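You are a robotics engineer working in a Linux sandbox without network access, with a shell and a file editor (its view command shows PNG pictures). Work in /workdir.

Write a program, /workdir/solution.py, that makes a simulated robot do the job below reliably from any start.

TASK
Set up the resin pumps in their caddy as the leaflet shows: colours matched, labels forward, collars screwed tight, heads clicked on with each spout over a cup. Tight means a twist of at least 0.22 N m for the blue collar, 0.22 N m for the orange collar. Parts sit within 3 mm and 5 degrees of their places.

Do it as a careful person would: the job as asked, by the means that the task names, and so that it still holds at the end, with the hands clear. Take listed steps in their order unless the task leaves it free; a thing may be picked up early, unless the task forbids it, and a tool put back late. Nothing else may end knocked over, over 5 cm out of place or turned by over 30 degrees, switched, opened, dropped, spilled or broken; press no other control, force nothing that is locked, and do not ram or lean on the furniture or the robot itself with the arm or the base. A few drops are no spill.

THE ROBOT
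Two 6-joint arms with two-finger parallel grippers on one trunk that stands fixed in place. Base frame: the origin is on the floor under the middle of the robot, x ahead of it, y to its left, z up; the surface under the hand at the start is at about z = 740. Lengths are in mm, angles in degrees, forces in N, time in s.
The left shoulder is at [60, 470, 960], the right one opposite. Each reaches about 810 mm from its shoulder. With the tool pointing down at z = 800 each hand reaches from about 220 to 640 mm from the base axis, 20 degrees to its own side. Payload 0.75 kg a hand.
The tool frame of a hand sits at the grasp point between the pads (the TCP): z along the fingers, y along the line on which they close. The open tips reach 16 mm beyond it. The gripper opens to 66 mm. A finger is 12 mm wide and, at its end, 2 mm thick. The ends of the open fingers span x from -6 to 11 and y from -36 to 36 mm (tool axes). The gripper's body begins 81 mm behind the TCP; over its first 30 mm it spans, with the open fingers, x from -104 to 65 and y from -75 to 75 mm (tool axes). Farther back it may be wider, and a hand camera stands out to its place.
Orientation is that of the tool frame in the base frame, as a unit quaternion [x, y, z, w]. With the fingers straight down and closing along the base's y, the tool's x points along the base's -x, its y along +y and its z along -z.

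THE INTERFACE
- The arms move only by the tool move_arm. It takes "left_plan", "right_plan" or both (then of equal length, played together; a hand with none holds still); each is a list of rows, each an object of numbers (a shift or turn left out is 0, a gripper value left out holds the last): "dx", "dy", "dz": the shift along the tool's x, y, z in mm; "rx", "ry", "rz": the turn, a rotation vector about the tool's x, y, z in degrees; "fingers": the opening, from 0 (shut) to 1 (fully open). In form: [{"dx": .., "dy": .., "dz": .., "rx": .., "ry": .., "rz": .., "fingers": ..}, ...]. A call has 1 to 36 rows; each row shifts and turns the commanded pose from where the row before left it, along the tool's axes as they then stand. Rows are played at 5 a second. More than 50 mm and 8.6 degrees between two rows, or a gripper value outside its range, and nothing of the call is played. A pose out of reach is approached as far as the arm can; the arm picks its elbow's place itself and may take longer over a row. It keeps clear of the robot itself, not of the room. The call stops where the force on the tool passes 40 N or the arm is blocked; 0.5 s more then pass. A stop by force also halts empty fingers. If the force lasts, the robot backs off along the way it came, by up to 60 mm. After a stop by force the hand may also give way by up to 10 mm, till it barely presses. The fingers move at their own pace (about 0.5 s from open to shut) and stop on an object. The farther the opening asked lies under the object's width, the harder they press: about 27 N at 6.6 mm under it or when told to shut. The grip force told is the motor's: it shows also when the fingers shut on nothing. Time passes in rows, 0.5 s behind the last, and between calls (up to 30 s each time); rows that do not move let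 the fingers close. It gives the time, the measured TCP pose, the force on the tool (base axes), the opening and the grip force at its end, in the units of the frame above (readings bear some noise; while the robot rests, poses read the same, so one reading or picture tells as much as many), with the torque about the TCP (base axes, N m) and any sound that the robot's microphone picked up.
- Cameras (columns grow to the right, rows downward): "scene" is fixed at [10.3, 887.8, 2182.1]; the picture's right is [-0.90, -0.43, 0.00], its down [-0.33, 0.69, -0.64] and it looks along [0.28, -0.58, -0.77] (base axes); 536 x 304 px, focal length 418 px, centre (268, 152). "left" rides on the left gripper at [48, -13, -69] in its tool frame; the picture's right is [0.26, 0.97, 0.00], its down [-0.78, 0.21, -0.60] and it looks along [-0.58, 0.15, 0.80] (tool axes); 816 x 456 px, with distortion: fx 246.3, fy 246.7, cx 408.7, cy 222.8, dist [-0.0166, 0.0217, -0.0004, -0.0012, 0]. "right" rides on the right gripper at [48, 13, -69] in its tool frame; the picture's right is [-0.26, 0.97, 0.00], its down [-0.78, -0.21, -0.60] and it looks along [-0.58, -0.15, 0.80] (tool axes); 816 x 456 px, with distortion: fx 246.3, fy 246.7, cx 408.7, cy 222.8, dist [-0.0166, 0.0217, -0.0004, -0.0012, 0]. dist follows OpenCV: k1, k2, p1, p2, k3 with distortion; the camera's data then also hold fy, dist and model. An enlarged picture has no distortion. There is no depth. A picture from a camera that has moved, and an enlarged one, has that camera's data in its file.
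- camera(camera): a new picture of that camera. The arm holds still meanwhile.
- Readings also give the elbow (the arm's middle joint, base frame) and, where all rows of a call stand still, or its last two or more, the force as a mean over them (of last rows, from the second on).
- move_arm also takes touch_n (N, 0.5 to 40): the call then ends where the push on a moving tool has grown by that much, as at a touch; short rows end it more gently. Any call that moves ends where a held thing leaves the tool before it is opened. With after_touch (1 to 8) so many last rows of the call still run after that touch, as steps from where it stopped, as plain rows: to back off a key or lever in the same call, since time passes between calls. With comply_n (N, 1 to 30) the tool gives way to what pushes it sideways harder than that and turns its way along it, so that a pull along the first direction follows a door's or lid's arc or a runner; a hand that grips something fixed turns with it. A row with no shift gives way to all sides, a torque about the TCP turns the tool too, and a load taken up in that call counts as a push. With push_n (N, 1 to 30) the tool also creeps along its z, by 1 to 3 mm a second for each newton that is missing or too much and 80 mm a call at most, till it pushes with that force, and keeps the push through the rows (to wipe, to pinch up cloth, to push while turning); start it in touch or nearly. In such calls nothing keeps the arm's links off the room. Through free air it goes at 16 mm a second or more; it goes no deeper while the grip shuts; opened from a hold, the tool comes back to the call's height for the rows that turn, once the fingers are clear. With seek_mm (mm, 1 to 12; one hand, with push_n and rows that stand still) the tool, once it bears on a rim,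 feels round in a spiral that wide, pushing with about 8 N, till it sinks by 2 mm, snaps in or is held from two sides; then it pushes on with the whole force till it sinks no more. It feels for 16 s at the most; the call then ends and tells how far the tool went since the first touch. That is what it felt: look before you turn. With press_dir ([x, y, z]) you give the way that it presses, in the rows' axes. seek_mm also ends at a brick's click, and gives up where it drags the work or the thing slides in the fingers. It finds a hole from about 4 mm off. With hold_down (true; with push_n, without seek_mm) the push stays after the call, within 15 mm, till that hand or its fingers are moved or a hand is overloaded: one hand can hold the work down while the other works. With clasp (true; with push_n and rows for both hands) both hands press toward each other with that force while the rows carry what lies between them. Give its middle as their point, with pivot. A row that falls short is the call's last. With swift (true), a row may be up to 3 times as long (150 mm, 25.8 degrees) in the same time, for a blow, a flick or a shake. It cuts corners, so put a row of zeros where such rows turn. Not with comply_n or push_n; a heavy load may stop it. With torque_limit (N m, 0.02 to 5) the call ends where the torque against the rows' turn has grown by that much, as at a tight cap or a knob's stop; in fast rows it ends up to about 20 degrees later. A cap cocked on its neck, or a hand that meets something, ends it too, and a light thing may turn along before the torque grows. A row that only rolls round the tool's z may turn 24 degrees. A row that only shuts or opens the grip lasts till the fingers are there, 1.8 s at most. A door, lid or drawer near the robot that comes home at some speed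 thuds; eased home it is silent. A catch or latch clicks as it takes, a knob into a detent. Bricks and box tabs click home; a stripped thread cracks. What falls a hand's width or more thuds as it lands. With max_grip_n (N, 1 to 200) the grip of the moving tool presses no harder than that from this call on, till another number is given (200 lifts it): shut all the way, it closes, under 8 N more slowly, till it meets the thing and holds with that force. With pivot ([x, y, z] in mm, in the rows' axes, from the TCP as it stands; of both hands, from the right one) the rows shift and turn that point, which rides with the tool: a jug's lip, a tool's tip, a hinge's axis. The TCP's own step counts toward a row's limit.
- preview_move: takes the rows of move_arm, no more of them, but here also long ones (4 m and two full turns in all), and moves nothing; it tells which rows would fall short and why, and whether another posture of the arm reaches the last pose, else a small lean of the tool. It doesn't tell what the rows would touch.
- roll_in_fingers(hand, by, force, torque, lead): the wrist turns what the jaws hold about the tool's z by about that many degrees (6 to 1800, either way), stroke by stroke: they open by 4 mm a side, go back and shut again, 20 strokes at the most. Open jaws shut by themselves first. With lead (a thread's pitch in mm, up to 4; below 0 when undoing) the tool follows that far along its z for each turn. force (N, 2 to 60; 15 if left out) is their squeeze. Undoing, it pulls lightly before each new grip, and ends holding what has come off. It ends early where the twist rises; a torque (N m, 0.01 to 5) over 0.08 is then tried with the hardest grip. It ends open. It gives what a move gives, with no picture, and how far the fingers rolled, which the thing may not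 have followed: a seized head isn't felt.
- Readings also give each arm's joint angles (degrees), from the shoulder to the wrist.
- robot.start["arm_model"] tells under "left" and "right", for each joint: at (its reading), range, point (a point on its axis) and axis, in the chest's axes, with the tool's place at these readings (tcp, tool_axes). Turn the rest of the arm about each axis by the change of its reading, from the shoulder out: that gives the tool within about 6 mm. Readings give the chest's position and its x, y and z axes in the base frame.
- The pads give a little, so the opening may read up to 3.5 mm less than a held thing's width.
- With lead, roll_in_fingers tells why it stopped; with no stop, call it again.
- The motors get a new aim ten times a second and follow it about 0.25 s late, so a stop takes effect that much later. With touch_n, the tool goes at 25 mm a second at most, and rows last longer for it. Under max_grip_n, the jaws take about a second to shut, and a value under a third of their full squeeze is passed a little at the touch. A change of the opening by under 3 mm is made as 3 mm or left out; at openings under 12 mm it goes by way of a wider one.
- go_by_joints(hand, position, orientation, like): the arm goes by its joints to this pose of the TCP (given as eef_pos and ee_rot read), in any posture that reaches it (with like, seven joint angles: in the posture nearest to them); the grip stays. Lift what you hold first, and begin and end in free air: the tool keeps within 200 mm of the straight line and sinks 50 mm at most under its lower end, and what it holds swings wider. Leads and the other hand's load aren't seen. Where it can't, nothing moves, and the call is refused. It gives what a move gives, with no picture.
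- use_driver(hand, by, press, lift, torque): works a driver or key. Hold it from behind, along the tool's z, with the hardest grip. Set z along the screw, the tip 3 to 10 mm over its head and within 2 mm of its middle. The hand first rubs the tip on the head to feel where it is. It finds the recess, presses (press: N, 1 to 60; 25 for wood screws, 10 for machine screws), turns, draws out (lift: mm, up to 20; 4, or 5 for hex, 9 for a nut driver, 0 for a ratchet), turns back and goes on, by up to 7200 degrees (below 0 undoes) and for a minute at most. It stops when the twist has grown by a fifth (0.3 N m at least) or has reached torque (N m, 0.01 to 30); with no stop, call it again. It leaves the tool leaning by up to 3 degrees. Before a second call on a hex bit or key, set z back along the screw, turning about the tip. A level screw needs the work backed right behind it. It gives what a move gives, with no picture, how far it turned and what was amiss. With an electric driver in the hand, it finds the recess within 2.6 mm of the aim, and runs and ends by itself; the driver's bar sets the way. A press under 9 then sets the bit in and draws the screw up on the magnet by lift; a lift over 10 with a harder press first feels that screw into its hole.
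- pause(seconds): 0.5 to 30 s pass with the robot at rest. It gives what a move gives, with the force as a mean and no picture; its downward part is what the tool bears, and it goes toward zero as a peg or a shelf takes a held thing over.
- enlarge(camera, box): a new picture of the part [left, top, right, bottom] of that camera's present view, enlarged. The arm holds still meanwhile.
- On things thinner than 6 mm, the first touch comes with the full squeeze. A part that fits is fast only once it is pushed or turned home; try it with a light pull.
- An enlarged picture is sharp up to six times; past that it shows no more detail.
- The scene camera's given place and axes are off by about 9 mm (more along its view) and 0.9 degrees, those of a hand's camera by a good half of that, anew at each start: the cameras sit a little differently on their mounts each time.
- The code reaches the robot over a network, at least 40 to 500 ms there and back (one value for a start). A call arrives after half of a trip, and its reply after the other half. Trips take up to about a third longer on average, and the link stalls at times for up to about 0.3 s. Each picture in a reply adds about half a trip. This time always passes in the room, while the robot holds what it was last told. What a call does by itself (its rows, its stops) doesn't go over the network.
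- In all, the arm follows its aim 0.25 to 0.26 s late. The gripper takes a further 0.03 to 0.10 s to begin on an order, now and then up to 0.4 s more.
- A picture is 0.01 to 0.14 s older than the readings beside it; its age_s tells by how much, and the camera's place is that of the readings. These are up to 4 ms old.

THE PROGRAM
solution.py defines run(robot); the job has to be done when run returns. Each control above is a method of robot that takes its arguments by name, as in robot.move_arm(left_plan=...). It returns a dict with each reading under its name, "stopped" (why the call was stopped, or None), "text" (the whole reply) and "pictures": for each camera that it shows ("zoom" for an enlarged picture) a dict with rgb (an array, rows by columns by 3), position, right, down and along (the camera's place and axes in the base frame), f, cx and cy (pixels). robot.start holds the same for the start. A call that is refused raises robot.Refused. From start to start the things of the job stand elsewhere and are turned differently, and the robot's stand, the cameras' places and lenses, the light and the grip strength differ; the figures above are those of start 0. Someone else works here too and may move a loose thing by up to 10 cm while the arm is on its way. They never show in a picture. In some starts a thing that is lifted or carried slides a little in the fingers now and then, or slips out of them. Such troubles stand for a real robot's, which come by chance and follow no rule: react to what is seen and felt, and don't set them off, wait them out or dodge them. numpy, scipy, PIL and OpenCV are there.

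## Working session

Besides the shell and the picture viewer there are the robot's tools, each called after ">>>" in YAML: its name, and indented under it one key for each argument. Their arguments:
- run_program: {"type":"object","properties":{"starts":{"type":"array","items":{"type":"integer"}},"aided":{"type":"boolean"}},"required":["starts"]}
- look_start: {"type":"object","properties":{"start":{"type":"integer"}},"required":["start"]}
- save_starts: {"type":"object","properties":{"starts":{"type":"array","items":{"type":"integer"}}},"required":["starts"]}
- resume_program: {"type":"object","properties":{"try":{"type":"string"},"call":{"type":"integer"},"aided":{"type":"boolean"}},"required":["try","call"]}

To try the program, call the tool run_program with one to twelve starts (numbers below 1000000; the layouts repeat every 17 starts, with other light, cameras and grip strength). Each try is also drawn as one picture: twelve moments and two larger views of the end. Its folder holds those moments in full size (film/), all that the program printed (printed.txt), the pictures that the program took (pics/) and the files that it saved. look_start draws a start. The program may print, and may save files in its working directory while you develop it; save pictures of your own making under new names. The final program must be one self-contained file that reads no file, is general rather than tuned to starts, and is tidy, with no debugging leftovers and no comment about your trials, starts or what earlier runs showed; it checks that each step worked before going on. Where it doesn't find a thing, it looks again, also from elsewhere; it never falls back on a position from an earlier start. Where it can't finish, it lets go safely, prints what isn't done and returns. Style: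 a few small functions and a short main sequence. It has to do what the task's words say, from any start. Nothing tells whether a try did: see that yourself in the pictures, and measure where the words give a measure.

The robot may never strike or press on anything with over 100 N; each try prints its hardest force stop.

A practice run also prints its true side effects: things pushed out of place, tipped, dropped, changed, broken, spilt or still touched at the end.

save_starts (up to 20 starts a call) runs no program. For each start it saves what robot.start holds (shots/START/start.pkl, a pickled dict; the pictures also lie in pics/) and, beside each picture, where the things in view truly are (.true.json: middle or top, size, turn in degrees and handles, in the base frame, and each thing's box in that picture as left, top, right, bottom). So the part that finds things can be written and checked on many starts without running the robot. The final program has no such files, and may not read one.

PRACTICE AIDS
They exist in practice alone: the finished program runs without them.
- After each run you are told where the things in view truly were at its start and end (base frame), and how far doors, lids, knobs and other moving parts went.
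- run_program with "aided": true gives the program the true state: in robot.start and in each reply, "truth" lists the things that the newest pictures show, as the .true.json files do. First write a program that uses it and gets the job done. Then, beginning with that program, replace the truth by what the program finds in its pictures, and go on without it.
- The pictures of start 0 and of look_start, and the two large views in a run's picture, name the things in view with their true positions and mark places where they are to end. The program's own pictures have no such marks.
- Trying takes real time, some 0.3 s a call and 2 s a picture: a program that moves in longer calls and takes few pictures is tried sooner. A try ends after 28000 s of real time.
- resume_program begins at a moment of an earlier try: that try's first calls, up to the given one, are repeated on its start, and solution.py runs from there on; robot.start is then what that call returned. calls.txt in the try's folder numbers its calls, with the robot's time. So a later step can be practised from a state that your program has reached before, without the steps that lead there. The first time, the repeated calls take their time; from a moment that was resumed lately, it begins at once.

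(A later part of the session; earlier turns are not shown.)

View /workdir/v/a.png

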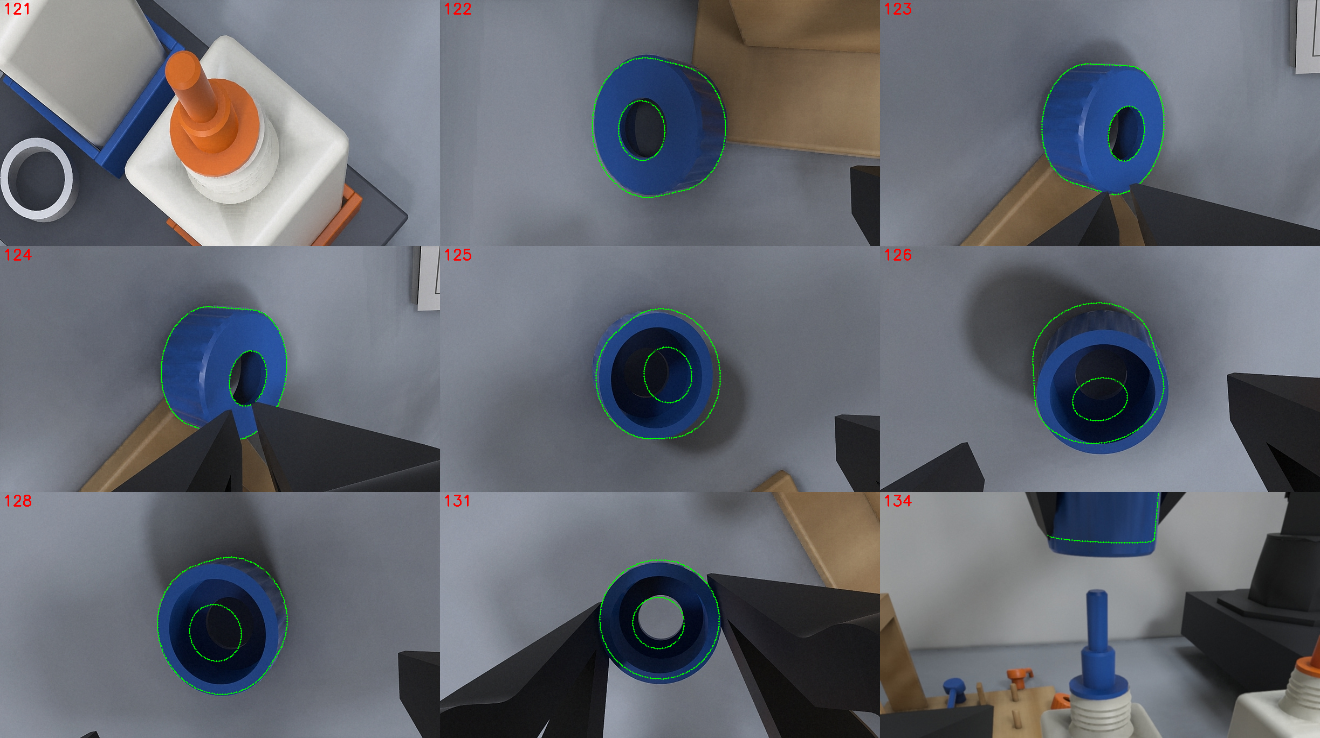

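```bash
cd /workdir; wc -l src/*.py; cat src/g_look.py
```

```text
   243 src/a_geometry.py
   119 src/b_world.py
   271 src/c_arm.py
   274 src/d_vision.py
   256 src/e_find.py
   186 src/f_plan.py
   195 src/g_look.py
   267 src/h_grip.py
   433 src/i_hands.py
   208 src/j_steps.py
    61 src/z_main.py
  2513 total
# ---------------------------------------------------------------- looking

SEARCH_SPOTS = [(540, -70), (480, -330), (500, 160), (440, -480), (630, 200), (610, -400), (400, 280),
                (330, -80), (300, -320), (300, 150), (650, 50), (640, -200), (560, 380), (300, -520), (580, -560)]
LOOSE = ("bottle", "collar", "head", "cup")


def by_nearness(point):
    return sorted(world.arms, key=lambda arm: norm(arm.shoulder - point))


def make_way(arm):
    """Takes the other arm aside, unless it holds something."""
    if not arm.other().held:
        try:
            park(arm.other())
        except Trouble:
            if not arm.held:
                park(arm)
                park(arm.other())


def look(arms, target, *wishes):
    """Brings the camera that is best placed to look at a target, the first arm's if it is about as good; gives that arm."""
    choices = [(cost + 2.5 * rank, q, arm) for rank, arm in enumerate(arms) for cost, q in viewpoints(arm, target, *wishes)]
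    if not choices:
        raise Trouble("no camera can get a view")
    _, q, arm = min(choices, key=lambda choice: choice[0])
    make_way(arm)
    go(arm, q, FULL_OPENING)
    return arm


def find_fingers(arm):
    """Learns how the camera sits on its mount from where the fingers show."""
    picture = photograph(arm, carry(arm.pose(), combos((-25, 25), (-55, 55), (-25, 25)).T))
    starts = arm.pose() @ shift(*arm.mount[:3, :3] @ combos((-6, 0, 6), (-6, 0, 6), (-15, -5, 5, 15)))
    fit = max((Fit(picture, arm.hand, T, np.diag(spread(3, 0.4) ** 2)) for T in starts), key=lambda fit: fit.contrast)
    if fit.quality > 0.7:
        world.fuse(fit.residual, fit.noise)
    return fit.quality > 0.7


def confirm(picture, thing):
    """Tells whether a thing shows where it is believed to be, and learns what the picture tells of it."""
    found = track(picture, thing)
    if found:
        set_label(thing, thing.labels + read_label(picture, thing, thing.pose()))
    return found


def refit(picture, thing):
    """Finds a thing that has slid or tipped a little from where it is believed to be."""
    changes, pivot = np.vstack([np.zeros(6), np.diag(spread(7, 18)), -np.diag(spread(7, 18))]), thing.pivot()
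    if thing.parent in world.arms:
        changes = np.vstack([changes, np.outer((-50, -40, -30, -9, 9, 30, 40, 50), np.eye(6)[4])])
    starts = [thing.pose() @ pivot @ twist(change) @ inv(pivot) for change in changes]
    fit = max((Fit(picture, thing, T, thing.covariance(spread(4, 7))) for T in starts), key=lambda fit: fit.quality)
    if fit.quality < GOOD_FIT + 0.12 or match(picture, thing, fit.T)[0] < 0.3:
        return False
    thing.put(fit.T, spread(6, 8), thing.parent)
    world.fuse(fit.residual, fit.noise)
    return True


def recognise(arm, thing):
    """Looks at a thing from where the arm stands, and round about if it has moved; tells whether it was found."""
    picture = photograph(arm, thing.marks(100, 12))
    if confirm(picture, thing) or thing.kind in LIES and refit(picture, thing):
        return True
    fit = discover(photograph(arm, thing.marks(100, 110)), thing, thing.middle())
    if fit:
        adopt(fit)
    return bool(fit) and confirm(photograph(arm, thing.marks(100, 12)), thing)


def view(thing, slant, directions, arms=None):
    """Looks at a thing from another direction than those listed and adds it to them; tells whether it was found."""
    arm = look(arms or by_nearness(thing.middle()), thing.middle(), 130 + thing.radius, slant, directions, thing)
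    directions.append(thing.middle() - arm.camera.pose()[:3, 3])
    return recognise(arm, thing)


def scan(spot, things, slant):
    """Looks over the table round a spot for these things; gives places where their colours show unexplained."""
    arm = look(by_nearness(spot), spot, 330, slant)
    picture = photograph(arm, spot + combos((-150, 150), (-150, 150), (0, 90)).T)
    for thing in world.all("caddy", "rack", "board"):
        if thing.known:
            track(picture, thing)
    for thing in things:
        fit = not thing.known and discover(picture, thing)
        if fit:
            adopt(fit)
            confirm(picture, thing)
    return [lead for thing in things if not thing.known for lead in likely_spots(picture, thing)[:1]]


def search(*things, near=None, count=40):
    """Looks over the table, from one place after another and closer at what may be them, till these things are found."""
    spots = [np.array([*spot, TABLE + 10]) for spot in SEARCH_SPOTS]
    if near is not None:
        spots = sorted(spots + [np.r_[near[:2], TABLE + 10]], key=lambda spot: norm(spot - near))
    agenda, followed = [(spot, slant) for slant in (15, 45) for spot in spots], []
    for _ in range(count):
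        if agenda and not all(thing.known for thing in things):
            spot, slant = agenda.pop(0)
            with contextlib.suppress(Trouble):
                for lead in scan(spot, things, slant):
                    tried = sum(norm(lead - other) < 70 for other in followed)
                    if tried < 2:
                        followed.append(lead)
                        agenda.insert(1 + 3 * tried, (lead, 20 + 25 * tried))
    missing = [str(thing) for thing in things if not thing.known]
    if missing:
        raise Trouble("cannot find the " + ", ".join(missing))


def sight(thing, views, arms):
    """Looks at a thing till it has been seen from so many sides; tells whether it was seen at all."""
    directions, found = [], 0
    for slant in (15, 45, 35, 25, 50)[:views + 2]:
        found += found < views and view(thing, slant, directions, arms)
    return found > 0


def locate(thing, views=2, arms=None):
    """Makes sure where a thing is; if it is gone, looks where it may have dropped into, and then everywhere."""
    if thing.known and sight(thing, views, arms):
        return
    if thing.fast:
        raise Trouble(f"cannot make out the {thing}")
    last = thing.middle() if thing.middle()[2] > TABLE else None
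    for base, local in thing.seats.items():
        thing.put(base.pose() @ local, spread(3, 3), base)
        if sight(thing, views, arms):
            return
    for _ in range(3):
        thing.known = False
        search(thing, near=last)
        if sight(thing, views, arms):
            return
    thing.known = False
    raise Trouble(f"cannot make out the {thing}")


def find_leaflet(leaflet):
    for y in (-100, 0, -200):
        if not leaflet.known:
            spot = np.array([740, y, TABLE + 60])
            arm = look(world.arms[::-1], spot, 470, 55, [(0.3, 1, -0.7), (0.3, -1, -0.7)])
            place_leaflet(leaflet, photograph(arm, spot + combos((-150, 300), (-400, 400), (-60, 260)).T))


def find_wall():
    for x in (450, 380, 520):
        spot = np.array([x, -670, TABLE])
        arm = look(world.arms[1:], spot, 300, 30)
        if place_wall(photograph(arm, spot + combos((-150, 150), (-120, 90), (0,)).T)):
            return


def find_rack():
    rack = world.one("rack")
    locate(rack, 1)
    rack.shape(rack_pieces())
    for pump in world.all("pump"):
        pump.seats[rack] = shift(*RACK_HOLE[pump.colour])
        pump.put(rack.pose() @ pump.seats[rack], spread(1.5, 1.5))


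def check_loose_things():
    for thing in sorted(world.all(*LOOSE), key=lambda thing: thing.middle()[1]):
        locate(thing, 1)


def survey():
    """Finds everything on the table, and learns the errors of both arms from the caddy."""
    for arm in world.arms:
        park(arm)
        for y in (350, 250, 150):
            if find_fingers(arm):
                break
            look([arm], np.array([300, y * arm.side, TABLE]), 330, 10)
    for arm in world.arms[::-1]:
        locate(world.one("caddy"), 4, [arm])
    find_rack()
    find_wall()
    find_leaflet(world.one("leaflet"))
    search(*world.all(*LOOSE))
    with contextlib.suppress(Trouble):
        search(world.one("board"), near=world.all("bottle")[0].middle(), count=5)
    check_loose_things()
```

```bash
cd /workdir; cat src/j_steps.py src/z_main.py
```

```text
# ---------------------------------------------------------------- the steps of the leaflet

COLLAR_RESTING, COLLAR_HOME, COLLAR_GRIP, COLLAR_WIDTH = -3.7, -12.9, 15.0, 35.7
PITCH, STROKE = 3.0, 268
TWISTS = (0.3, 0.28, 0.26)  # N m; the lesser ones are for fingers that slip before the first
HEAD_HOME, HEAD_TOP = 24.0, 25.0


def learn_label(bottle):
    """Looks at a bottle from one side after another till its label shows."""
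    directions = []
    while len(directions) < 4 and not label_of(bottle):
        view(bottle, 55, directions)
    return label_of(bottle)


def place_for(thing, colour):
    """Where the leaflet puts a thing; None for a bottle whose label does not show."""
    caddy = world.one("caddy")
    if thing.kind == "bottle":
        if not learn_label(thing):
            return None
        thing.colour, face = label_of(thing)
        return Place(thing, caddy, shift(*POCKET[thing.colour], CADDY_FLOOR) @ turn("z", -90 * face), (48, 34))
    if thing.kind == "cup":
        return Place(thing, caddy, shift(*RING[colour], CADDY_FLOOR), (32, 18))
    if thing.kind == "pump":
        return Place(thing, world.one("bottle", colour), shift(z=BOTTLE_HEIGHT), PUMP_HEIGHTS)
    pump = world.one("pump", colour)
    if thing.kind == "collar":
        return Place(thing, pump, shift(z=COLLAR_RESTING), (54, 34, 16))
    forward = turn("z", yaw_of(caddy.pose()) - 90 - yaw_of(pump.pose()))
    return Place(thing, pump, shift(z=HEAD_HOME) @ forward, (32, 22))


def misplacement(thing, place):
    """How far a thing is from its place: aside and above in mm, tilted and turned in degrees."""
    T = inv(place.pose()) @ thing.pose()
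    return norm(T[:2, 3]), T[2, 3], angle_between(T[:3, 2], UP), yaw_of(T) * (SYMMETRY[thing.kind] > 0)


def sits(thing, place):
    aside, above, tilted, turned = misplacement(thing, place)
    return aside < 4.5 and above < HEADROOM[thing.kind] and tilted < 8 and abs(turned) < 30


def centre_on(thing, base, doubt, height=None):
    """Takes a round thing to be upright on the axis of its base, at this height or as high as it was."""
    height = height or (inv(base.pose()) @ thing.pose())[2, 3]
    thing.put(likeness(thing, base.pose() @ shift(z=height), thing.pose()), doubt, base)


def install(thing, colour=None):
    """Brings a thing into its place and sees that it sits there."""
    for _ in range(5):
        locate(thing, 1)
        place = place_for(thing, colour)
        if place and sits(thing, place):
            return thing.put(thing.pose(), spread(0.5, 0.5), place.base)
        carry_towards(thing, place)
    raise Trouble(f"the {thing} does not get to its place")


def from_above(thing, tool, width, headings=HEADINGS):
    """The arm, grip, width and posture with which a tool pose on a thing's axis is best reached."""
    grips, choices = Grips(tool[None], [width], 0.0, headings), []
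    for arm in world.arms:
        options = Options(arm, thing, thing.pose(), 0, grips)
        choices += [(options.costs[grip] + abs(options.q[1][grip][5]) / 90, options, grip) for grip in options.ranked()]
    if not choices:
        raise Trouble(f"the {thing} cannot be reached from above")
    _, options, grip = min(choices, key=lambda choice: choice[0])
    return options.arm, thing, *grips.one(grip), options.q[0][grip]


def spin(arm, angle, pace, sink=0.0, **options):
    """Turns the tool about its axis by the last joint while it sinks by so much; gives why it stopped."""
    end = fine_step(arm, (0, 0, 0), -sink * UP, sinking=True) + angle * np.eye(6)[5]
    return follow(arm, np.linspace(arm.joints(), end, int(abs(angle) / 5) + 2)[1:], 35, pace, **options)


def stroke(arm, collar, angle, pace, torque):
    """Takes a fresh grip on the collar and screws it on; tells whether it came to resist with this torque."""
    set_fingers(arm, opening_for(COLLAR_WIDTH))
    spin(arm, -STROKE / 2 - arm.readings[5], 8)
    goal = likeness(collar, collar.pose(), arm.pose() @ turn("y", 180)) @ shift(z=COLLAR_GRIP) @ turn("y", 180)
    settle(arm, goal, 2, tries=3)
    centre(arm, goal)
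    set_fingers(arm, 0)
    if abs(arm.opening - COLLAR_WIDTH + 1) > 3:
        raise Trouble(f"the fingers have missed the {collar}")
    start, thread = arm.readings[5], max(collar.local[2, 3] - COLLAR_HOME, 0)
    stopped = spin(arm, angle, pace, min(angle * PITCH / 360, thread), torque_limit=torque)
    collar.local = shift(z=-min((arm.readings[5] - start) * PITCH / 360, thread)) @ collar.local
    return "torque" in (stopped or "")


def tighten(collar):
    """Screws a collar down till it resists, proves the twist slowly, and sees that it is all the way down."""
    arm, *grip = from_above(collar, shift(z=COLLAR_GRIP) @ turn("y", 180), COLLAR_WIDTH)
    bottle, pump = world.one("bottle", collar.colour), world.one("pump", collar.colour)
    close_on(arm, *grip)
    collar.put(shift(*collar.middle() - collar.centre), spread(1, 1), pump)
    try:
        tight = any(stroke(arm, collar, STROKE, 8, 0.15) and any(stroke(arm, collar, 24, 1, torque) for torque in TWISTS)
                    for _ in range(8))
    finally:
        let_go(arm, opening_for(COLLAR_WIDTH))
        centre_on(collar, pump, (0.4, 0.4, 3, 3, 3, 3))
        bottle.loosen(2 * NUDGED)
    locate(collar, 2)
    _, above, tilted, _ = misplacement(collar, place_for(collar, collar.colour))
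    if not tight or above + COLLAR_RESTING > COLLAR_HOME + 4.5 or tilted > 6:
        raise Trouble(f"the {collar} is not screwed tight")


def press_till_snap(arm, head):
    """Pushes straight down with the fingertips, harder and harder and rocking them in between, till the head snaps."""
    per_newton, force = -np.degrees(arm.screws(carry(arm.pose(), FINGERTIPS)[0])[2]) / 1000 / JOINT_STIFFNESS, 0
    for more in (20, 5, 5):
        if not head.fast:
            if strain_by(arm, more * per_newton):
                return
            force += more
        if not head.fast and wiggle(arm, FINGERTIPS):
            return
    strain_by(arm, -force * per_newton)


def click_on(head):
    """Presses a head onto its stem."""
    arm, _, grip, _, posture = from_above(head, shift(z=HEAD_TOP) @ turn("y", 180) @ shift(*-FINGERTIPS), 0)
    approach(arm, head, grip, 15, posture)
    goal = shift(*carry(head.pose(), HEAD_TOP * UP)[0]) @ turn("z", yaw_of(arm.pose())) @ turn("x", 180) @ shift(*-FINGERTIPS)
    settle(arm, goal @ shift(z=-6), 2, tries=3)
    ease_down(arm, goal @ shift(z=3), FINGERTIPS, 5, loose=False)
    press_till_snap(arm, head)
    slide(arm, arm.pose() @ shift(z=-BACK_OFF))
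    head.loosen(spread(1, 4))


def aim_spout(head):
    """Turns a head till its spout points at the ring."""
    for _ in range(5):
        head.loosen(spread(1, 3))
        locate(head, 2)
        turned = misplacement(head, place_for(head, head.colour))[3]
        if abs(turned) < (3 if head.fast else 2):
            return
        arm, *grip = from_above(head, shift(z=22) @ turn("y", 180), 26, [0, 180])
        close_on(arm, *grip)
        head.loosen(spread(1, 3))
        track(photograph(arm, head.marks(100, 12)), head)
        turned = misplacement(head, place_for(head, head.colour))[3]
        spin(arm, turned, 1)
        head.local = head.local @ turn("z", -turned)
        let_go(arm, opening_for(26))
    raise Trouble(f"the spout of the {head} does not stay over its ring")


def fit_pump(pump):
    install(pump, pump.colour)
    centre_on(pump, pump.parent, spread(0.4, 0.4), BOTTLE_HEIGHT)


def fit_collar(collar):
    install(collar, collar.colour)
    tighten(collar)
    centre_on(collar, world.one("pump", collar.colour), spread(0.4, 0.4))
    collar.fast = True


def fit_head(head):
    """Sets a head on, aims it and clicks it home; one that pops loose while it is turned is clicked on again."""
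    for _ in range(4):
        if not head.fast:
            install(head, head.colour)
            aim_spout(head)
        if not head.fast:
            click_on(head)
        aim_spout(head)
        if head.fast:
            return
    raise Trouble(f"the {head} does not click")


def bring_caddy():
    caddy = world.one("caddy")
    if not any(drag_caddy(caddy, leeway) for leeway in np.linspace(1, 1.8, 7)):
        raise Trouble("the caddy does not come within reach")
    world.one("rack").loosen(FLAT / 3)
    find_rack()
    check_loose_things()


def attempt(step, *arguments):
    """Does a step, and does it again from the beginning if it goes wrong; tells whether it worked."""
    for _ in range(6):
        try:
            step(*arguments)
            return True
        except Exception as trouble:
            print(trouble)
                recover()
    return False


def furnish(robot):
    """Sets up the arms and the things to be found."""
    world.begin(robot)
    world.arms += [Arm("left", 1), Arm("right", -1)]
    world.things += [Thing("caddy", caddy_pieces()), Thing("leaflet", leaflet_pieces()),
                     Thing("rack", rack_pieces(*COLOURS)), Thing("board", board_pieces())]
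    for colour in COLOURS:
        world.things += [Thing("bottle", bottle_pieces()), Thing("pump", pump_pieces(colour), colour),
                         Thing("collar", collar_pieces(colour), colour), Thing("head", head_pieces(colour), colour),
                         Thing("cup", cup_pieces())]


def fit_bottles():
    """Sets the bottles in their pockets; if someone has moved the empty caddy, it is first drawn back."""
    bottles, strayed = world.all("bottle"), norm(world.one("caddy").pose()[:2, 3] - WORK_PLACE[:2])
    if strayed > 40 and all(bottle.known and not bottle.parent for bottle in bottles):
        bring_caddy()
    for bottle in sorted(bottles, key=lambda bottle: bottle.middle()[0]):
        install(bottle)


def fit_cup(colour):
    """Sets the nearest free cup in a ring, and again if it has caught on the rim and leans."""
    ring = carry(world.one("caddy").pose(), (*RING[colour], 0))
    free = [cup for cup in world.all("cup") if cup.colour in (None, colour)]
    cup = min(free, key=lambda cup: (cup.colour != colour, norm(cup.middle() - ring)))
    cup.colour = colour
    for _ in range(3):
        install(cup, colour)
        cup.loosen(spread(2, 10))
        locate(cup, 2)
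        if sits(cup, place_for(cup, colour)):
            return
    raise Trouble(f"the {cup} does not stand upright in its ring")


def look_over():
    """Sees that the later steps have left spouts and cups as they should be."""
    for colour in COLOURS:
        fit_head(world.one("head", colour))
    for colour in COLOURS:
        fit_cup(colour)


def leaflet_steps():
    """What is to be done, in the order of the leaflet."""
    steps = [("bottles in their pockets", fit_bottles)]
    steps += [(f"{colour} pump in its bottle", fit_pump, world.one("pump", colour)) for colour in COLOURS]
    steps += [(f"{colour} collar tight", fit_collar, world.one("collar", colour)) for colour in COLOURS]
    steps += [(f"{colour} head clicked on", fit_head, world.one("head", colour)) for colour in COLOURS]
    return steps + [(f"cup under the {colour} spout", fit_cup, colour) for colour in COLOURS] + [("last look", look_over)]


def run(robot):
    furnish(robot)
    todo = [("finding the parts", survey), ("caddy within reach", bring_caddy)] + leaflet_steps()
    while todo and attempt(*todo[0][1:]):
        todo.pop(0)
    for arm in world.arms:
        attempt(park, arm)
    print("Not done: " + ", ".join(step[0] for step in todo) if todo else "All done.")
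```

```bash
cd /workdir; cat src/d_vision.py src/e_find.py
```

```text
# ---------------------------------------------------------------- pictures

# Weights on the logarithms of red, green and blue that grow towards the inside of each colour.
EDGE_WEIGHTS = {"blue": (-1, 0, 1), "orange": (1.6, -1.6, 0), "yellow": (-0.5, 1.5, -1), "wood": (1, 0, -1),
                "white": (0.25, 0.25, 0.25), "dark": (-0.25, -0.25, -0.25), "hole": (-0.25, -0.25, -0.25),
                "finger": (-0.25, -0.25, -0.25)}
GOOD_FIT = 0.55


def ramp(value, low, high):
    return np.clip((value - low) / (high - low), 0, 1)


class Picture:
    """A pinhole picture from a hand camera, kept as logarithms less those of the table's grey."""

    def __init__(self, arm, logs, f, centre, turned=np.eye(4)):
        self.arm, self.logs, self.f, self.centre, self.turned = arm, logs, f, np.array(centre), turned
        self.size = np.array(logs.shape[1::-1])

    def pose(self):
        return self.arm.camera.pose() @ self.turned

    def eye(self):
        return self.pose()[:3, 3]

    def pixels(self, points):
        local = carry(inv(self.pose()), points)
        return local[:, :2] / np.maximum(local[:, 2:], 5) * self.f + self.centre

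    def rays(self, pixels):
        return unit(np.c_[(pixels - self.centre) / self.f, np.ones(len(pixels))]) @ self.pose()[:3, :3].T

    def holds(self, pixels):
        return np.all((pixels > 3) & (pixels < self.size - 4), axis=-1)

    def grid(self, step=1):
        return np.stack(np.meshgrid(*(np.arange(0, n, step) + 0.5 for n in self.size)), -1)

    def sample(self, pixels):
        x, y = np.moveaxis(pixels - 0.5, -1, 0).astype(np.float32)
        return cv2.remap(self.logs, x, y, cv2.INTER_LINEAR, borderMode=cv2.BORDER_REPLICATE)

    def glares(self, pixels):
        """Where the picture is overexposed, so that it tells nothing of pale things."""
        return (self.sample(pixels) + self.arm.grey).min(-1) > np.log(260)

    def towards(self, spot, pitch, size):
        """A small picture aimed at a spot, with this many mm a pixel there, and where it is valid."""
        local = carry(inv(self.pose()), spot)[0]
        view = Picture(self.arm, np.zeros((size, size)), norm(local) / pitch, (size / 2, size / 2), aligning(UP, local))
        pixels = self.pixels(self.eye() + 100 * view.rays(view.grid(0.5).reshape(-1, 2) - 0.25))
        pixels = pixels.reshape(2 * size, 2 * size, 2)
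        view.logs = cv2.resize(self.sample(pixels), (size, size), interpolation=cv2.INTER_AREA)
        return view, self.holds(pixels[::2, ::2])


def share(logs, colour):
    """How surely pixels show this colour, from 0 to 1."""
    red, yellow, light = logs[..., 0] - logs[..., 1], logs[..., 1] - logs[..., 2], logs.mean(-1)
    dull = ramp(np.abs(red) + np.abs(yellow), 0.42, 0.3)
    if colour == "blue":
        return ramp(-red - yellow, 0.25, 0.45)
    if colour == "orange":
        return ramp(red, 0.43, 0.6)
    if colour == "yellow":
        return ramp(yellow - 2 * red, 0.3, 0.55)
    if colour == "wood":
        return ramp(red + yellow, 0.27, 0.4) * ramp(red, 0.6, 0.45) * ramp(red, 0.08, 0.16)
    if colour == "dark":
        return dull * ramp(light, -0.45, -0.75)
    if colour == "cream":
        return dull * ramp(yellow, 0.03, 0.09) * ramp(light, -1.3, -0.9)
    return dull * ramp(light, -0.5, -0.2)


def logarithms(rgb):
    return np.log(cv2.GaussianBlur(rgb.astype(np.float32), (0, 0), 0.8) + 10)


def table_grey(picture):
    """The commonest dull and light colour over the work area."""
    pixels = picture.grid(4)
    spots = on_level(picture.eye(), picture.rays(pixels.reshape(-1, 2)), TABLE)
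    logs = cv2.blur(picture.sample(pixels), (3, 3)).reshape(-1, 3)[in_work_area(spots)]
    logs = logs[(np.ptp(logs, axis=1) < 0.33) & (logs.mean(1) > np.percentile(logs.mean(1), 90) - 0.6)]
    tints = np.diff(logs)
    tree = cKDTree(tints)
    commonest = tints[tree.query_ball_point(tints, 0.025, return_length=True).argmax()]
    return np.median(logs[tree.query_ball_point(commonest, 0.04)], axis=0)


def on_level(origin, rays, height):
    return origin + rays * (height - origin[2]) / np.minimum(rays[:, 2:], -1e-3)


def in_work_area(points):
    return np.all((points[..., :2] > WORK_AREA[0]) & (points[..., :2] < WORK_AREA[1]), axis=-1)


def photograph(arm, points):
    """An enlarged picture from this hand's camera that takes in these points, as far as it can."""
    view = world.robot.start["pictures"][arm.name]
    whole = Picture(arm, view["rgb"], view["f"], (view["cx"], view["cy"]))
    pixels = whole.pixels(points).clip(0, whole.size)
    zoom = np.clip(((np.ptp(pixels, axis=0) + 16) / whole.size).max(), 1 / 6, 1)
    corner = ((pixels.min(0) + pixels.max(0) - zoom * whole.size) / 2).clip(0, (1 - zoom) * whole.size)
    frame = np.r_[corner, corner + zoom * whole.size].round().astype(int).tolist()
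    data = world.robot.enlarge(camera=arm.name, box=frame)["pictures"]["zoom"]
    arm.note_camera(data)
    picture = Picture(arm, logarithms(data["rgb"]), data["f"], (data["cx"], data["cy"]))
    if arm.grey is None:
        arm.grey = table_grey(picture)
    picture.logs -= arm.grey
    return picture


def cast(origin, rays, bodies):
    """For each ray: how far it is to the first piece of the (thing, pose) pairs, and that piece's colour."""
    depth, colour = np.full(len(rays), np.inf), np.full(len(rays), "", "U6")
    for thing, T in bodies:
        start, ways = carry(inv(T), origin)[0], rays @ T[:3, :3]
        near = np.flatnonzero(passes(start, ways, thing))
        for piece in thing.pieces if len(near) else ():
            chosen = near[passes(start, ways[near], piece)]
            slope = ways[chosen] @ piece.planes[:, :3].T + 1e-12
            meet = -(piece.planes[:, :3] @ start + piece.planes[:, 3]) / slope
            enter, leave = np.where(slope < 0, meet, 0).max(1), np.where(slope > 0, meet, np.inf).min(1)
            hit = (enter < leave) & (enter > 0) & (enter < depth[chosen])
            depth[chosen[hit]], colour[chosen[hit]] = enter[hit], piece.colour
    return depth, colour


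def passes(start, ways, body):
    """Which rays go through the ball around a thing or piece."""
    offset = body.centre - start
    return np.maximum(ways @ offset, 0) ** 2 > offset @ offset - body.radius ** 2


def posed(things):
    return [(thing, thing.pose()) for thing in things]


# ---------------------------------------------------------------- fitting a model to edges

def outline(picture, thing, T):
    """Samples along the outline of each piece: points of the thing, pixels, normals and colours."""
    hulls = []
    for piece in thing.pieces:
        pixels = picture.pixels(carry(T, piece.corners))
        ring = cv2.convexHull(pixels.astype(np.float32), returnPoints=False)[:, 0]
        edges = pixels[np.roll(ring, -1)] - pixels[ring]
        if piece.colour != "robot":
            hulls.append((piece, ring, edges, np.r_[0, np.cumsum(norm(edges, axis=1) + 1e-9)]))
    step = max(3, sum(hull[3][-1] for hull in hulls) / 700)
    points, normals, colours = [], [], []
    for piece, ring, edges, way in hulls:
        index, part = np.divmod(np.interp(np.arange(step / 2, way[-1], step), way, np.arange(len(way))), 1)
        index, part = index.astype(int), part[:, None]
        points.append(piece.corners[ring[index]] * (1 - part) + piece.corners[np.roll(ring, -1)[index]] * part)
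        normals.append(unit(edges[index, ::-1] * (1, -1)))
        colours += [piece.colour] * len(index)
    points = np.vstack(points)
    return points, picture.pixels(carry(T, points)), np.vstack(normals), np.array(colours)


def visible_outline(picture, thing, T, others):
    """The samples that show as an edge, the colours beyond them, and their share of all such samples."""
    points, pixels, normals, colours = outline(picture, thing, T)
    eye, distance = picture.eye(), norm(carry(T, points) - picture.eye(), axis=1)
    inward, outward = picture.rays(pixels - 1.2 * normals), picture.rays(pixels + 2.5 * normals)
    (inner, inside), (outer, beyond) = cast(eye, inward, [(thing, T)]), cast(eye, outward, [(thing, T)])
    edge = (inside == colours) & (beyond != colours) & (beyond != "robot") & (outer > distance - 1.5)
    shown = edge & picture.holds(pixels)
    for offset in (-5, 0, 5):
        chosen = np.flatnonzero(shown)
        depth, colour = cast(eye, picture.rays(pixels[chosen] + offset * normals[chosen]), others)
        alike = (colour == colours[chosen]) & (depth < outer[chosen]) & (offset > 0)
        shown[chosen[alike | (depth < np.minimum(distance, inner)[chosen] - 2)]] = False
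    return points[shown], pixels[shown], normals[shown], colours[shown], beyond[shown], shown.sum() / max(edge.sum(), 1)


def nearest_edges(picture, pixels, normals, colours, beyond, reach):
    """Along each normal: how far off the best edge of the right kind lies, and how strong it is."""
    offsets = np.arange(-reach - 2, reach + 2.1, 0.5)
    profile = picture.sample(pixels[:, None] + offsets[:, None] * normals[:, None])
    offsets, drop = offsets[3:-3], profile[:, :-6] - profile[:, 6:]
    inner, outer = (np.array([EDGE_WEIGHTS.get(c, (0, 0, 0)) for c in names]) for names in (colours, beyond))
    score = np.einsum("ntc,nc->nt", drop, inner)
    holes, plain = colours == "hole", ~inner.any(1)
    score[holes] = np.maximum(score, -np.einsum("ntc,nc->nt", drop, outer))[holes]
    score[plain] = (np.abs(drop.mean(2)) + 2 * np.abs(drop[..., 0] - drop[..., 2]))[plain]
    best = (score * np.exp(-0.5 * (offsets / reach) ** 2)).argmax(1)
    slope = norm(np.exp(profile[:, :-6]) - np.exp(profile[:, 6:]), axis=2) + 1e-9
    slope *= np.abs(offsets - offsets[best, None]) <= 1.6
    weight = np.maximum(slope - 0.6 * slope.max(1, keepdims=True), 0)
    return weight @ offsets / weight.sum(1), score[np.arange(len(best)), best]


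def edge_slopes(picture, T, points, normals):
    """How far each sample moves along its normal with a twist of the thing."""
    relative = inv(picture.pose()) @ T
    local = carry(relative, points)
    by_shift = np.c_[normals, -(normals * local[:, :2]).sum(1) / local[:, 2]] * picture.f / local[:, 2:]
    by_shift = by_shift @ relative[:3, :3]
    return np.c_[by_shift, np.radians(np.cross(points, by_shift))]


class Fit:
    """A thing's pose as the edges of one picture give it, starting from a guess with that covariance."""

    def __init__(self, picture, thing, guess, covariance):
        self.picture, self.thing, self.T = picture, thing, guess
        others, prior = posed(world.solids(thing)), inv(covariance + np.diag(spread(0.01, 0.01)))
        depth = max(carry(inv(picture.pose()) @ guess, thing.centre)[0, 2], 30)
        blur, reach = max(0.7, 0.25 * picture.f / depth), None
        for _ in range(8):
            points, pixels, normals, *colours, self.seen = visible_outline(picture, thing, self.T, others)
            if len(points) < 20:
                self.quality = self.contrast = self.seen = 0.0
                return
            if reach is None:
                J = edge_slopes(picture, self.T, points, normals)
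                reach = np.clip(2.5 * np.sqrt(((J @ covariance) * J).sum(1).mean()), 4 * blur, 36)
            offset, strength = nearest_edges(picture, pixels, normals, *colours, reach)
            edges, trust = pixels + offset[:, None] * normals, ramp(strength, 0.03, 0.15)
            for step in range(4):
                misfit = ((picture.pixels(carry(self.T, points)) - edges) * normals).sum(1)
                J, scale = edge_slopes(picture, self.T, points, normals), max(blur, reach / (1.5 + step))
                weight = trust / (1 + (misfit / scale) ** 2) ** 2 * min(1, 40 / len(points)) / scale ** 2
                pull = (J.T * weight) @ misfit + prior @ untwist(inv(guess) @ self.T)
                change = -np.linalg.solve((J.T * weight) @ J + prior, pull)
                self.T = self.T @ twist(change)
            misfit = misfit + J @ change
            if reach <= 3 * blur:
                break
            reach = max(3 * blur, reach * 0.62)
        close = 1 / (1 + (misfit / (1.5 * blur)) ** 4)
        across = picture.pixels(carry(self.T, points))[:, None] + normals[:, None] * [[-4], [0], [4]]
        told = ~(picture.glares(across).all(1) & np.isin(colours[0], ("cream", "tube")))
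        self.quality, self.contrast = np.sum(trust * close * told) / max(told.sum(), 20), np.mean(strength * close)
        self.seen *= told.mean()
        Q, self.slopes = np.linalg.qr(J * np.sqrt(weight)[:, None])
        self.misfit, self.relative = Q.T @ (misfit * np.sqrt(weight)), inv(picture.pose()) @ self.T
        self.noise = np.eye(6) + self.slopes @ np.diag(spread(0.15, 0.1) ** 2) @ self.slopes.T

    def residual(self):
        change = untwist(inv(self.picture.pose() @ self.relative) @ self.thing.pose())
        return self.misfit + self.slopes @ change, self.slopes @ relative_jacobian(self.picture, self.thing)

    def surprise(self):
        """How badly the fit agrees with what is believed: about 6 if it does."""
        misfit, H = self.residual()
        return misfit @ np.linalg.solve(H @ world.covariance @ H.T + self.noise, misfit)


def relative_jacobian(picture, thing):
    return adjoint(inv(thing.pose())) @ (thing.jacobian() - picture.arm.camera.jacobian())


def fit_expected(picture, thing, slack=1.0):
    H = relative_jacobian(picture, thing)
    return Fit(picture, thing, thing.pose(), H @ world.covariance @ H.T + np.diag(spread(slack, slack) ** 2))


def track(picture, thing):
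    """Refines what is believed by a thing that shows where it is expected; tells whether it does."""
    fit = fit_expected(picture, thing, 0.5)
    if fit.quality < GOOD_FIT + 0.25 * ramp(fit.seen, 0.3, 0.05) or fit.surprise() > 40:
        return False
    world.fuse(fit.residual, fit.noise)
    return True


# ---------------------------------------------------------------- finding things

# For each kind: the turn about its z after which it looks the same (0 if round),
# and the ways in which it may lie, as turns about its y and x.
SYMMETRY = {"caddy": 360, "rack": 360, "board": 180,
            "bottle": 90, "pump": 0, "collar": 0, "head": 360, "cup": 0}
LIES = {"bottle": [(0, 0), (90, 0), (62, 0)], "cup": [(0, 0), (83, 0), (180, 0)], "pump": [(95, 0)],
        "collar": [(0, 0), (22, 0), (180, 0), (90, 0)], "head": [(9, 0), (0, 180), (0, 95), (0, -95)]}
FLAT = np.array([25, 25, 0.3, 0.05, 0.05, 10])


def shows(thing):
    """The colours by which a thing is recognised, the most telling first."""
    unused = ("hole", "tube") + COLOURS * (thing.kind == "bottle")
    colours = [piece.colour for piece in thing.pieces if piece.colour not in unused]
    return sorted(set(colours), key=lambda colour: (colour in ("dark", "white"), colours.index(colour)))


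def evidence(picture, valid, thing, distance, step=1):
    """For each pixel and colour of the thing: 1 for it, -1 against it, 0 if other things tell."""
    pixels = picture.grid(step)
    logs, others = picture.sample(pixels), posed(world.solids(thing))
    depth, colour = (a.reshape(pixels.shape[:2]) for a in cast(picture.eye(), picture.rays(pixels.reshape(-1, 2)), others))
    blind = ~valid | (depth < distance) | np.isin(colour, ("paper", "finger", "robot"))
    coloured = sum(share(logs, other) for other in ("blue", "orange", "yellow")) > 0.4
    layers = []
    for wanted in shows(thing):
        taken = np.isin(colour, (wanted, "cream") if wanted in (*COLOURS, "wood") else wanted)
        hidden = blind | (coloured | picture.glares(pixels)) & (wanted in ("cream", "wood"))
        mute = cv2.dilate(np.uint8(taken), np.ones((5, 5))) | cv2.dilate(np.uint8(hidden), np.ones((3, 3)))
        layers.append((2 * share(logs, wanted) - 1) * (mute == 0))
    return np.float32(np.dstack(layers))


def likely_spots(picture, thing, near=None):
    """Places on the table where the thing's colour shows and nothing known explains it."""
    pixels, eye = picture.grid(4), picture.eye()
    level = TABLE + min(thing.centre[2], 40)
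    spots = on_level(eye, picture.rays(pixels.reshape(-1, 2)), level).reshape(*pixels.shape[:2], 3)
    distance = norm(spots - eye, axis=2)
    wanted = in_work_area(spots) & (distance < 800)
    if near is not None:
        wanted &= norm(spots - near, axis=2) < 110 + thing.radius
    votes = evidence(picture, wanted, thing, distance - 60, 4)[..., 0]
    chosen = cv2.medianBlur(votes, 3) > 0.2
    spots, areas, found = spots[chosen], (4 * distance[chosen] / picture.f) ** 2, []
    while len(found) < 6 and areas.sum() > 0:
        trials = spots[areas > 0][::np.count_nonzero(areas) // 150 + 1]
        weights = areas * (norm(trials[:, None] - spots, axis=2) < thing.radius)
        weights = weights[weights.sum(1).argmax()]
        if weights.sum() < min(0.1 * thing.radius ** 2, 300):
            break
        found.append(weights @ spots / weights.sum())
        areas = areas * (norm(spots - found[-1], axis=1) > 0.9 * thing.radius)
    return found


def stencil(view, thing, T):
    """The thing's colours in this view with a rim of opposite sign, cut to size, and the cut's corner."""
    colours, canvas = shows(thing), np.zeros(view.size[::-1], np.uint8)
    ends = np.cumsum([len(piece.corners) for piece in thing.pieces])
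    pixels = np.split(np.int32(16 * (view.pixels(carry(T, thing.corners)) - 0.5).clip(-500, 500)), ends[:-1])
    eye = carry(inv(T), view.eye())[0]
    for piece, corners in zip(thing.pieces, pixels):
        if piece.colour in colours:
            cv2.fillConvexPoly(canvas, cv2.convexHull(corners), colours.index(piece.colour) + 1, shift=4)
        elif piece.colour == "hole" and thing.kind != "head" and (eye[2] - piece.centre[2]) * (piece.centre[2] - 1) > 0:
            cv2.fillConvexPoly(canvas, cv2.convexHull(corners), 9, shift=4)
    x, y, width, height = cv2.boundingRect(cv2.dilate(canvas, np.ones((7, 7))))
    canvas, layers, weights = canvas[y:y + height, x:x + width], [], []
    for index in range(len(colours)):
        inside = np.uint8(canvas == index + 1)
        rim = cv2.dilate(inside, np.ones((7, 7))) * (canvas != index + 1) * (canvas != 9)
        layers.append(inside / max(inside.sum(), 1) * 0.6 - rim / max(rim.sum(), 1) * 0.4)
        weights.append(np.sqrt(inside.sum() + 1))
    return np.float32(np.dstack(layers) * weights / sum(weights)), (x, y)


def lies(thing):
    """The thing turned every way in which it may lie about its most telling part, and that part's height."""
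    telling = np.vstack([piece.corners for piece in thing.pieces if piece.colour == shows(thing)[0]])
    for number, (pitch, roll) in enumerate(LIES.get(thing.kind, [(0, 0)])):
        R = turn("y", pitch) @ turn("x", roll) @ shift(*-ball_around(telling)[0])
        period = 360 if pitch % 180 else SYMMETRY[thing.kind]
        for yaw in range(0, period or 1, 30 if thing.kind == "collar" else 10):
            yield number, turn("z", yaw) @ R, TABLE + 4 * (thing.kind in LIES) - carry(R, thing.corners)[:, 2].min()


def guesses(picture, thing, spot):
    """For each way of lying, the poses near a spot that match the colours best: (score, pose)."""
    view, valid = picture.towards(spot, thing.radius / 26, 104)
    eye = view.eye()
    votes, found = evidence(view, valid, thing, norm(spot - eye) - min(thing.radius, 30)), []
    for number, R, height in lies(thing):
        middle = on_level(eye, unit(spot - eye)[None], height)
        kernel, corner = stencil(view, thing, shift(*middle[0]) @ R)
        _, score, _, place = cv2.minMaxLoc(cv2.matchTemplate(votes, kernel, cv2.TM_CCORR))
        middle = on_level(eye, view.rays(view.centre + [np.subtract(place, corner)]), height)
        found.append((score, number, shift(*middle[0]) @ R))
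    best = []
    for score, number, T in sorted(found, key=lambda guess: -guess[0]):
        rivals = [other for _, kind, other in best if kind == number]
        if len(rivals) < 2 and all(abs(wrap(yaw_of(T @ inv(other)))) > 35 for other in rivals):
            best.append((score, number, T))
    return [(score, T) for score, _, T in best]


def match(picture, thing, T):
    """How well the colours agree with this pose, from -1 to 1, and how much of it they can tell."""
    middle = carry(T, thing.centre)[0]
    view, valid = picture.towards(middle, thing.radius / 36, 96)
    votes = evidence(view, valid, thing, norm(middle - view.eye()) - min(thing.radius, 30))
    kernel, (x, y) = stencil(view, thing, T)
    votes = votes[y:y + kernel.shape[0], x:x + kernel.shape[1]]
    told = (np.abs(kernel) * (votes != 0)).sum()
    return (kernel * votes).sum() / (told + 0.05), told


def label_of(bottle):
    """The colour of a bottle's label and the face that bears it; nothing if it has not been seen."""
    face, colour = np.unravel_index(bottle.labels[:, :2].argmax(), (4, 2))
    return (COLOURS[colour], face) if bottle.labels[face, colour] > max(12, bottle.labels[face, 2]) else ()


def read_label(picture, thing, T):
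    """Counts the blue, orange and blank points on each face, if the thing at T is a bottle."""
    x, z = combos(np.linspace(-19, 19, 7), np.linspace(34, 85, 9))
    eye, others, counts = picture.eye(), posed(world.solids(thing)), np.zeros((4, 3))
    for face, side in enumerate(T @ turn("z", (0, 90, 180, 270)) if thing.kind == "bottle" else ()):
        points = carry(side, np.c_[x, np.full(len(x), -28), z])
        pixels, rays = picture.pixels(points), unit(points - eye)
        shown = picture.holds(pixels) & (rays @ side[:3, 1] > 0.2) & (cast(eye, rays, others)[0] > norm(points - eye, axis=1))
        votes = [share(picture.sample(pixels[None])[0], colour)[shown].sum() for colour in COLOURS]
        counts[face] = votes + [shown.sum() - sum(votes)]
    return counts


def set_label(thing, counts):
    """Believes these counts, and gives a bottle's model the label that they show."""
    before, thing.labels = label_of(thing), counts
    if label_of(thing) != before:
        thing.shape(bottle_pieces(*label_of(thing)))


def label_guesses(picture, bottle):
    """The poses of a bottle that would explain a four-cornered patch of colour as its label."""
    lens = np.array([(picture.f, 0, picture.centre[0] - 0.5), (0, picture.f, picture.centre[1] - 0.5), (0, 0, 1)])
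    masks = [np.uint8(share(picture.logs, colour) > 0.5) for colour in COLOURS]
    for patch in (patch for mask in masks for patch in cv2.findContours(mask, cv2.RETR_EXTERNAL, cv2.CHAIN_APPROX_SIMPLE)[0]):
        hull = cv2.convexHull(patch, clockwise=True)
        corners = np.float64(cv2.approxPolyDP(hull, 0.04 * cv2.arcLength(hull, True), True))
        for first in range(4 if len(corners) == 4 and cv2.contourArea(patch) > 400 else 0):
            _, turns, shifts, errors = cv2.solvePnPGeneric(LABEL, np.roll(corners, first, 0), lens, None,
                                                           flags=cv2.SOLVEPNP_SQPNP)
            T = picture.pose() @ twist(np.r_[shifts[0][:, 0], np.degrees(turns[0][:, 0])])
            seen_already = any(norm(carry(T, bottle.centre) - other.middle()) < 45 for other in world.solids(bottle))
            if errors[0, 0] < 3 and plausible(bottle, T) and not seen_already:
                yield T


def discover(picture, thing, near=None):
    """The best fit of the thing anywhere in the picture, or near a point; None if none is convincing.

    A bottle in front of the leaflet, which has its colour, is told by its label.
    """
    found = [guess for spot in likely_spots(picture, thing, near) for guess in guesses(picture, thing, spot)]
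    found.sort(key=lambda guess: -guess[0])
    starts = [(T, 0) for score, T in found[:6] if score > max(0.25, found[0][0] - 0.25)]
    starts += [(T, 0.85) for T in label_guesses(picture, thing)] if thing.kind == "bottle" else []
    doubt = np.diag(spread(2 + thing.radius / 12, 7 if thing.kind in LIES else 3) ** 2)
    best, most, counts = None, 0.6, thing.labels
    for T, credit in starts:
        for covariance in (doubt, doubt / 2):
            set_label(thing, read_label(picture, thing, T))
            fit = Fit(picture, thing, T, covariance)
            T = fit.T
        agreement, told = match(picture, thing, T)
        merit = fit.quality * max(np.sqrt(max(agreement, 0)) * min(1, 0.3 + fit.seen, 0.3 + told), credit)
        if merit > most and plausible(thing, T):
            best, most = fit, merit
    set_label(thing, counts)
    return best


def plausible(thing, T):
    """Whether a thing at T would rest on the table or something low, not on a bottle's neck nor through the leaflet."""
    corners, leaflet = carry(T, thing.corners), world.one("leaflet")
    x, y, z = carry(inv(leaflet.pose()), corners).T
    through = leaflet.known and np.any((np.abs(x) < 190) & (y > np.interp(z, *leaflet.corners[[0, 2], :0:-1].T) + 30))
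    return abs(corners[:, 2].min() - TABLE - 5) < 30 and not through and (thing.kind != "bottle" or T[2, 2] > -0.4)


def likeness(thing, T, wanted):
    """Of the poses that look the same as T, the one turned most like wanted."""
    relative, period = inv(T) @ wanted, SYMMETRY[thing.kind]
    angle = np.degrees(np.arctan2(relative[1, 0] - relative[0, 1], relative[0, 0] + relative[1, 1]))
    return T @ turn("z", period * round(angle / period) if period else angle)


def adopt(fit):
    """Believes a discovered fit: as a refinement if it agrees with what was believed, else afresh."""
    picture, thing = fit.picture, fit.thing
    if thing.known:
        again = Fit(picture, thing, likeness(thing, fit.T, thing.pose()), np.diag(spread(1, 1) ** 2))
        if again.quality > GOOD_FIT and again.surprise() < 40:
            return world.fuse(again.residual, again.noise)
    if thing.kind in LIES:
        thing.put(fit.T, spread(15, 15), thing.parent if thing.parent in world.arms else None)
    else:
        thing.put(shift(*fit.T[:2, 3], TABLE) @ turn("z", yaw_of(fit.T)), FLAT)
    set_label(thing, read_label(picture, thing, fit.T))
    world.fuse(fit.residual, fit.noise)


def busyness(picture):
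    """Where a picture shows edges that no known thing explains: from -0.5 to 0.5, and 0 where it cannot tell."""
    steps = sum(np.abs(cv2.Sobel(picture.logs, -1, *order)).max(2) for order in ((1, 0), (0, 1)))
    pixels = picture.grid(4)
    hit = cast(picture.eye(), picture.rays(pixels.reshape(-1, 2)), posed(world.solids()))[1] != ""
    hit = cv2.dilate(np.uint8(hit).reshape(pixels.shape[:2]), np.ones((3, 3)))
    return np.pad(((ramp(steps, 0.08, 0.3) - 0.5) * (1 - cv2.resize(hit, tuple(picture.size))))[1:-1, 1:-1], 1)


def place_leaflet(leaflet, picture):
    """Stands the leaflet where its face shows print, its border an edge and its surroundings neither."""
    across, up = combos(np.linspace(-16, 16, 33) / 14, np.linspace(-12, 12, 25) / 10)
    corner, top, side = leaflet.corners[[0, 2, 4]]
    points = corner + np.outer(across + 1, side - corner) / 2 + np.outer(up + 1, top - corner) / 2
    out = np.maximum(np.abs(across), np.abs(up)).round(2)
    weights = np.select([out > 1, out == 1], [-1.2, 2.0], 0.3)
    busy, draw = busyness(picture), np.random.default_rng(0)
    bounds = (650, -300, -125), (980, 200, -55)
    trials = draw.uniform(*bounds, (3000, 3))
    for blur in (6, 4, 2.5, 1.5, 0.8):
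        places = carry(shift(*trials.T[:2], TABLE) @ turn("z", trials[:, 2]), points).reshape(-1, 3)
        x, y = picture.pixels(places).clip(0, picture.size - 1).astype(int).T
        score = cv2.GaussianBlur(busy, (0, 0), blur)[y, x].reshape(len(trials), -1) @ weights
        best = trials[np.argsort(-score)[:60]]
        trials = np.clip(np.repeat(best, 20, 0) + draw.normal(size=(1200, 3)) * (2, 2, 0.5) * blur, *bounds)
    if score.max() > 60:
        leaflet.put(shift(*best[0, :2], TABLE) @ turn("z", best[0, 2]), np.zeros(6))


def place_wall(picture):
    """Stands the side wall on the nearest dark line that runs along the table there; tells whether one shows."""
    x, y = np.meshgrid(np.arange(330, 571, 8), np.arange(-590, -790, -1))
    points, eye = np.c_[x.ravel(), y.ravel(), np.full(x.size, TABLE)], picture.eye()
    pixels, hit = picture.pixels(points), cast(eye, unit(points - eye), posed(world.solids()))[1] != ""
    light = picture.sample(pixels.reshape(*x.shape, 2)).mean(2)
    light[(hit | ~picture.holds(pixels)).reshape(x.shape)] = np.nan
    lines = np.flatnonzero((np.minimum(light[:-24], light[24:]) - light[12:-12] > 0.05).mean(1) > 0.4)
    if len(lines):
        world.wall = -y[12 + lines[0], 0]
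    return len(lines) > 0
```

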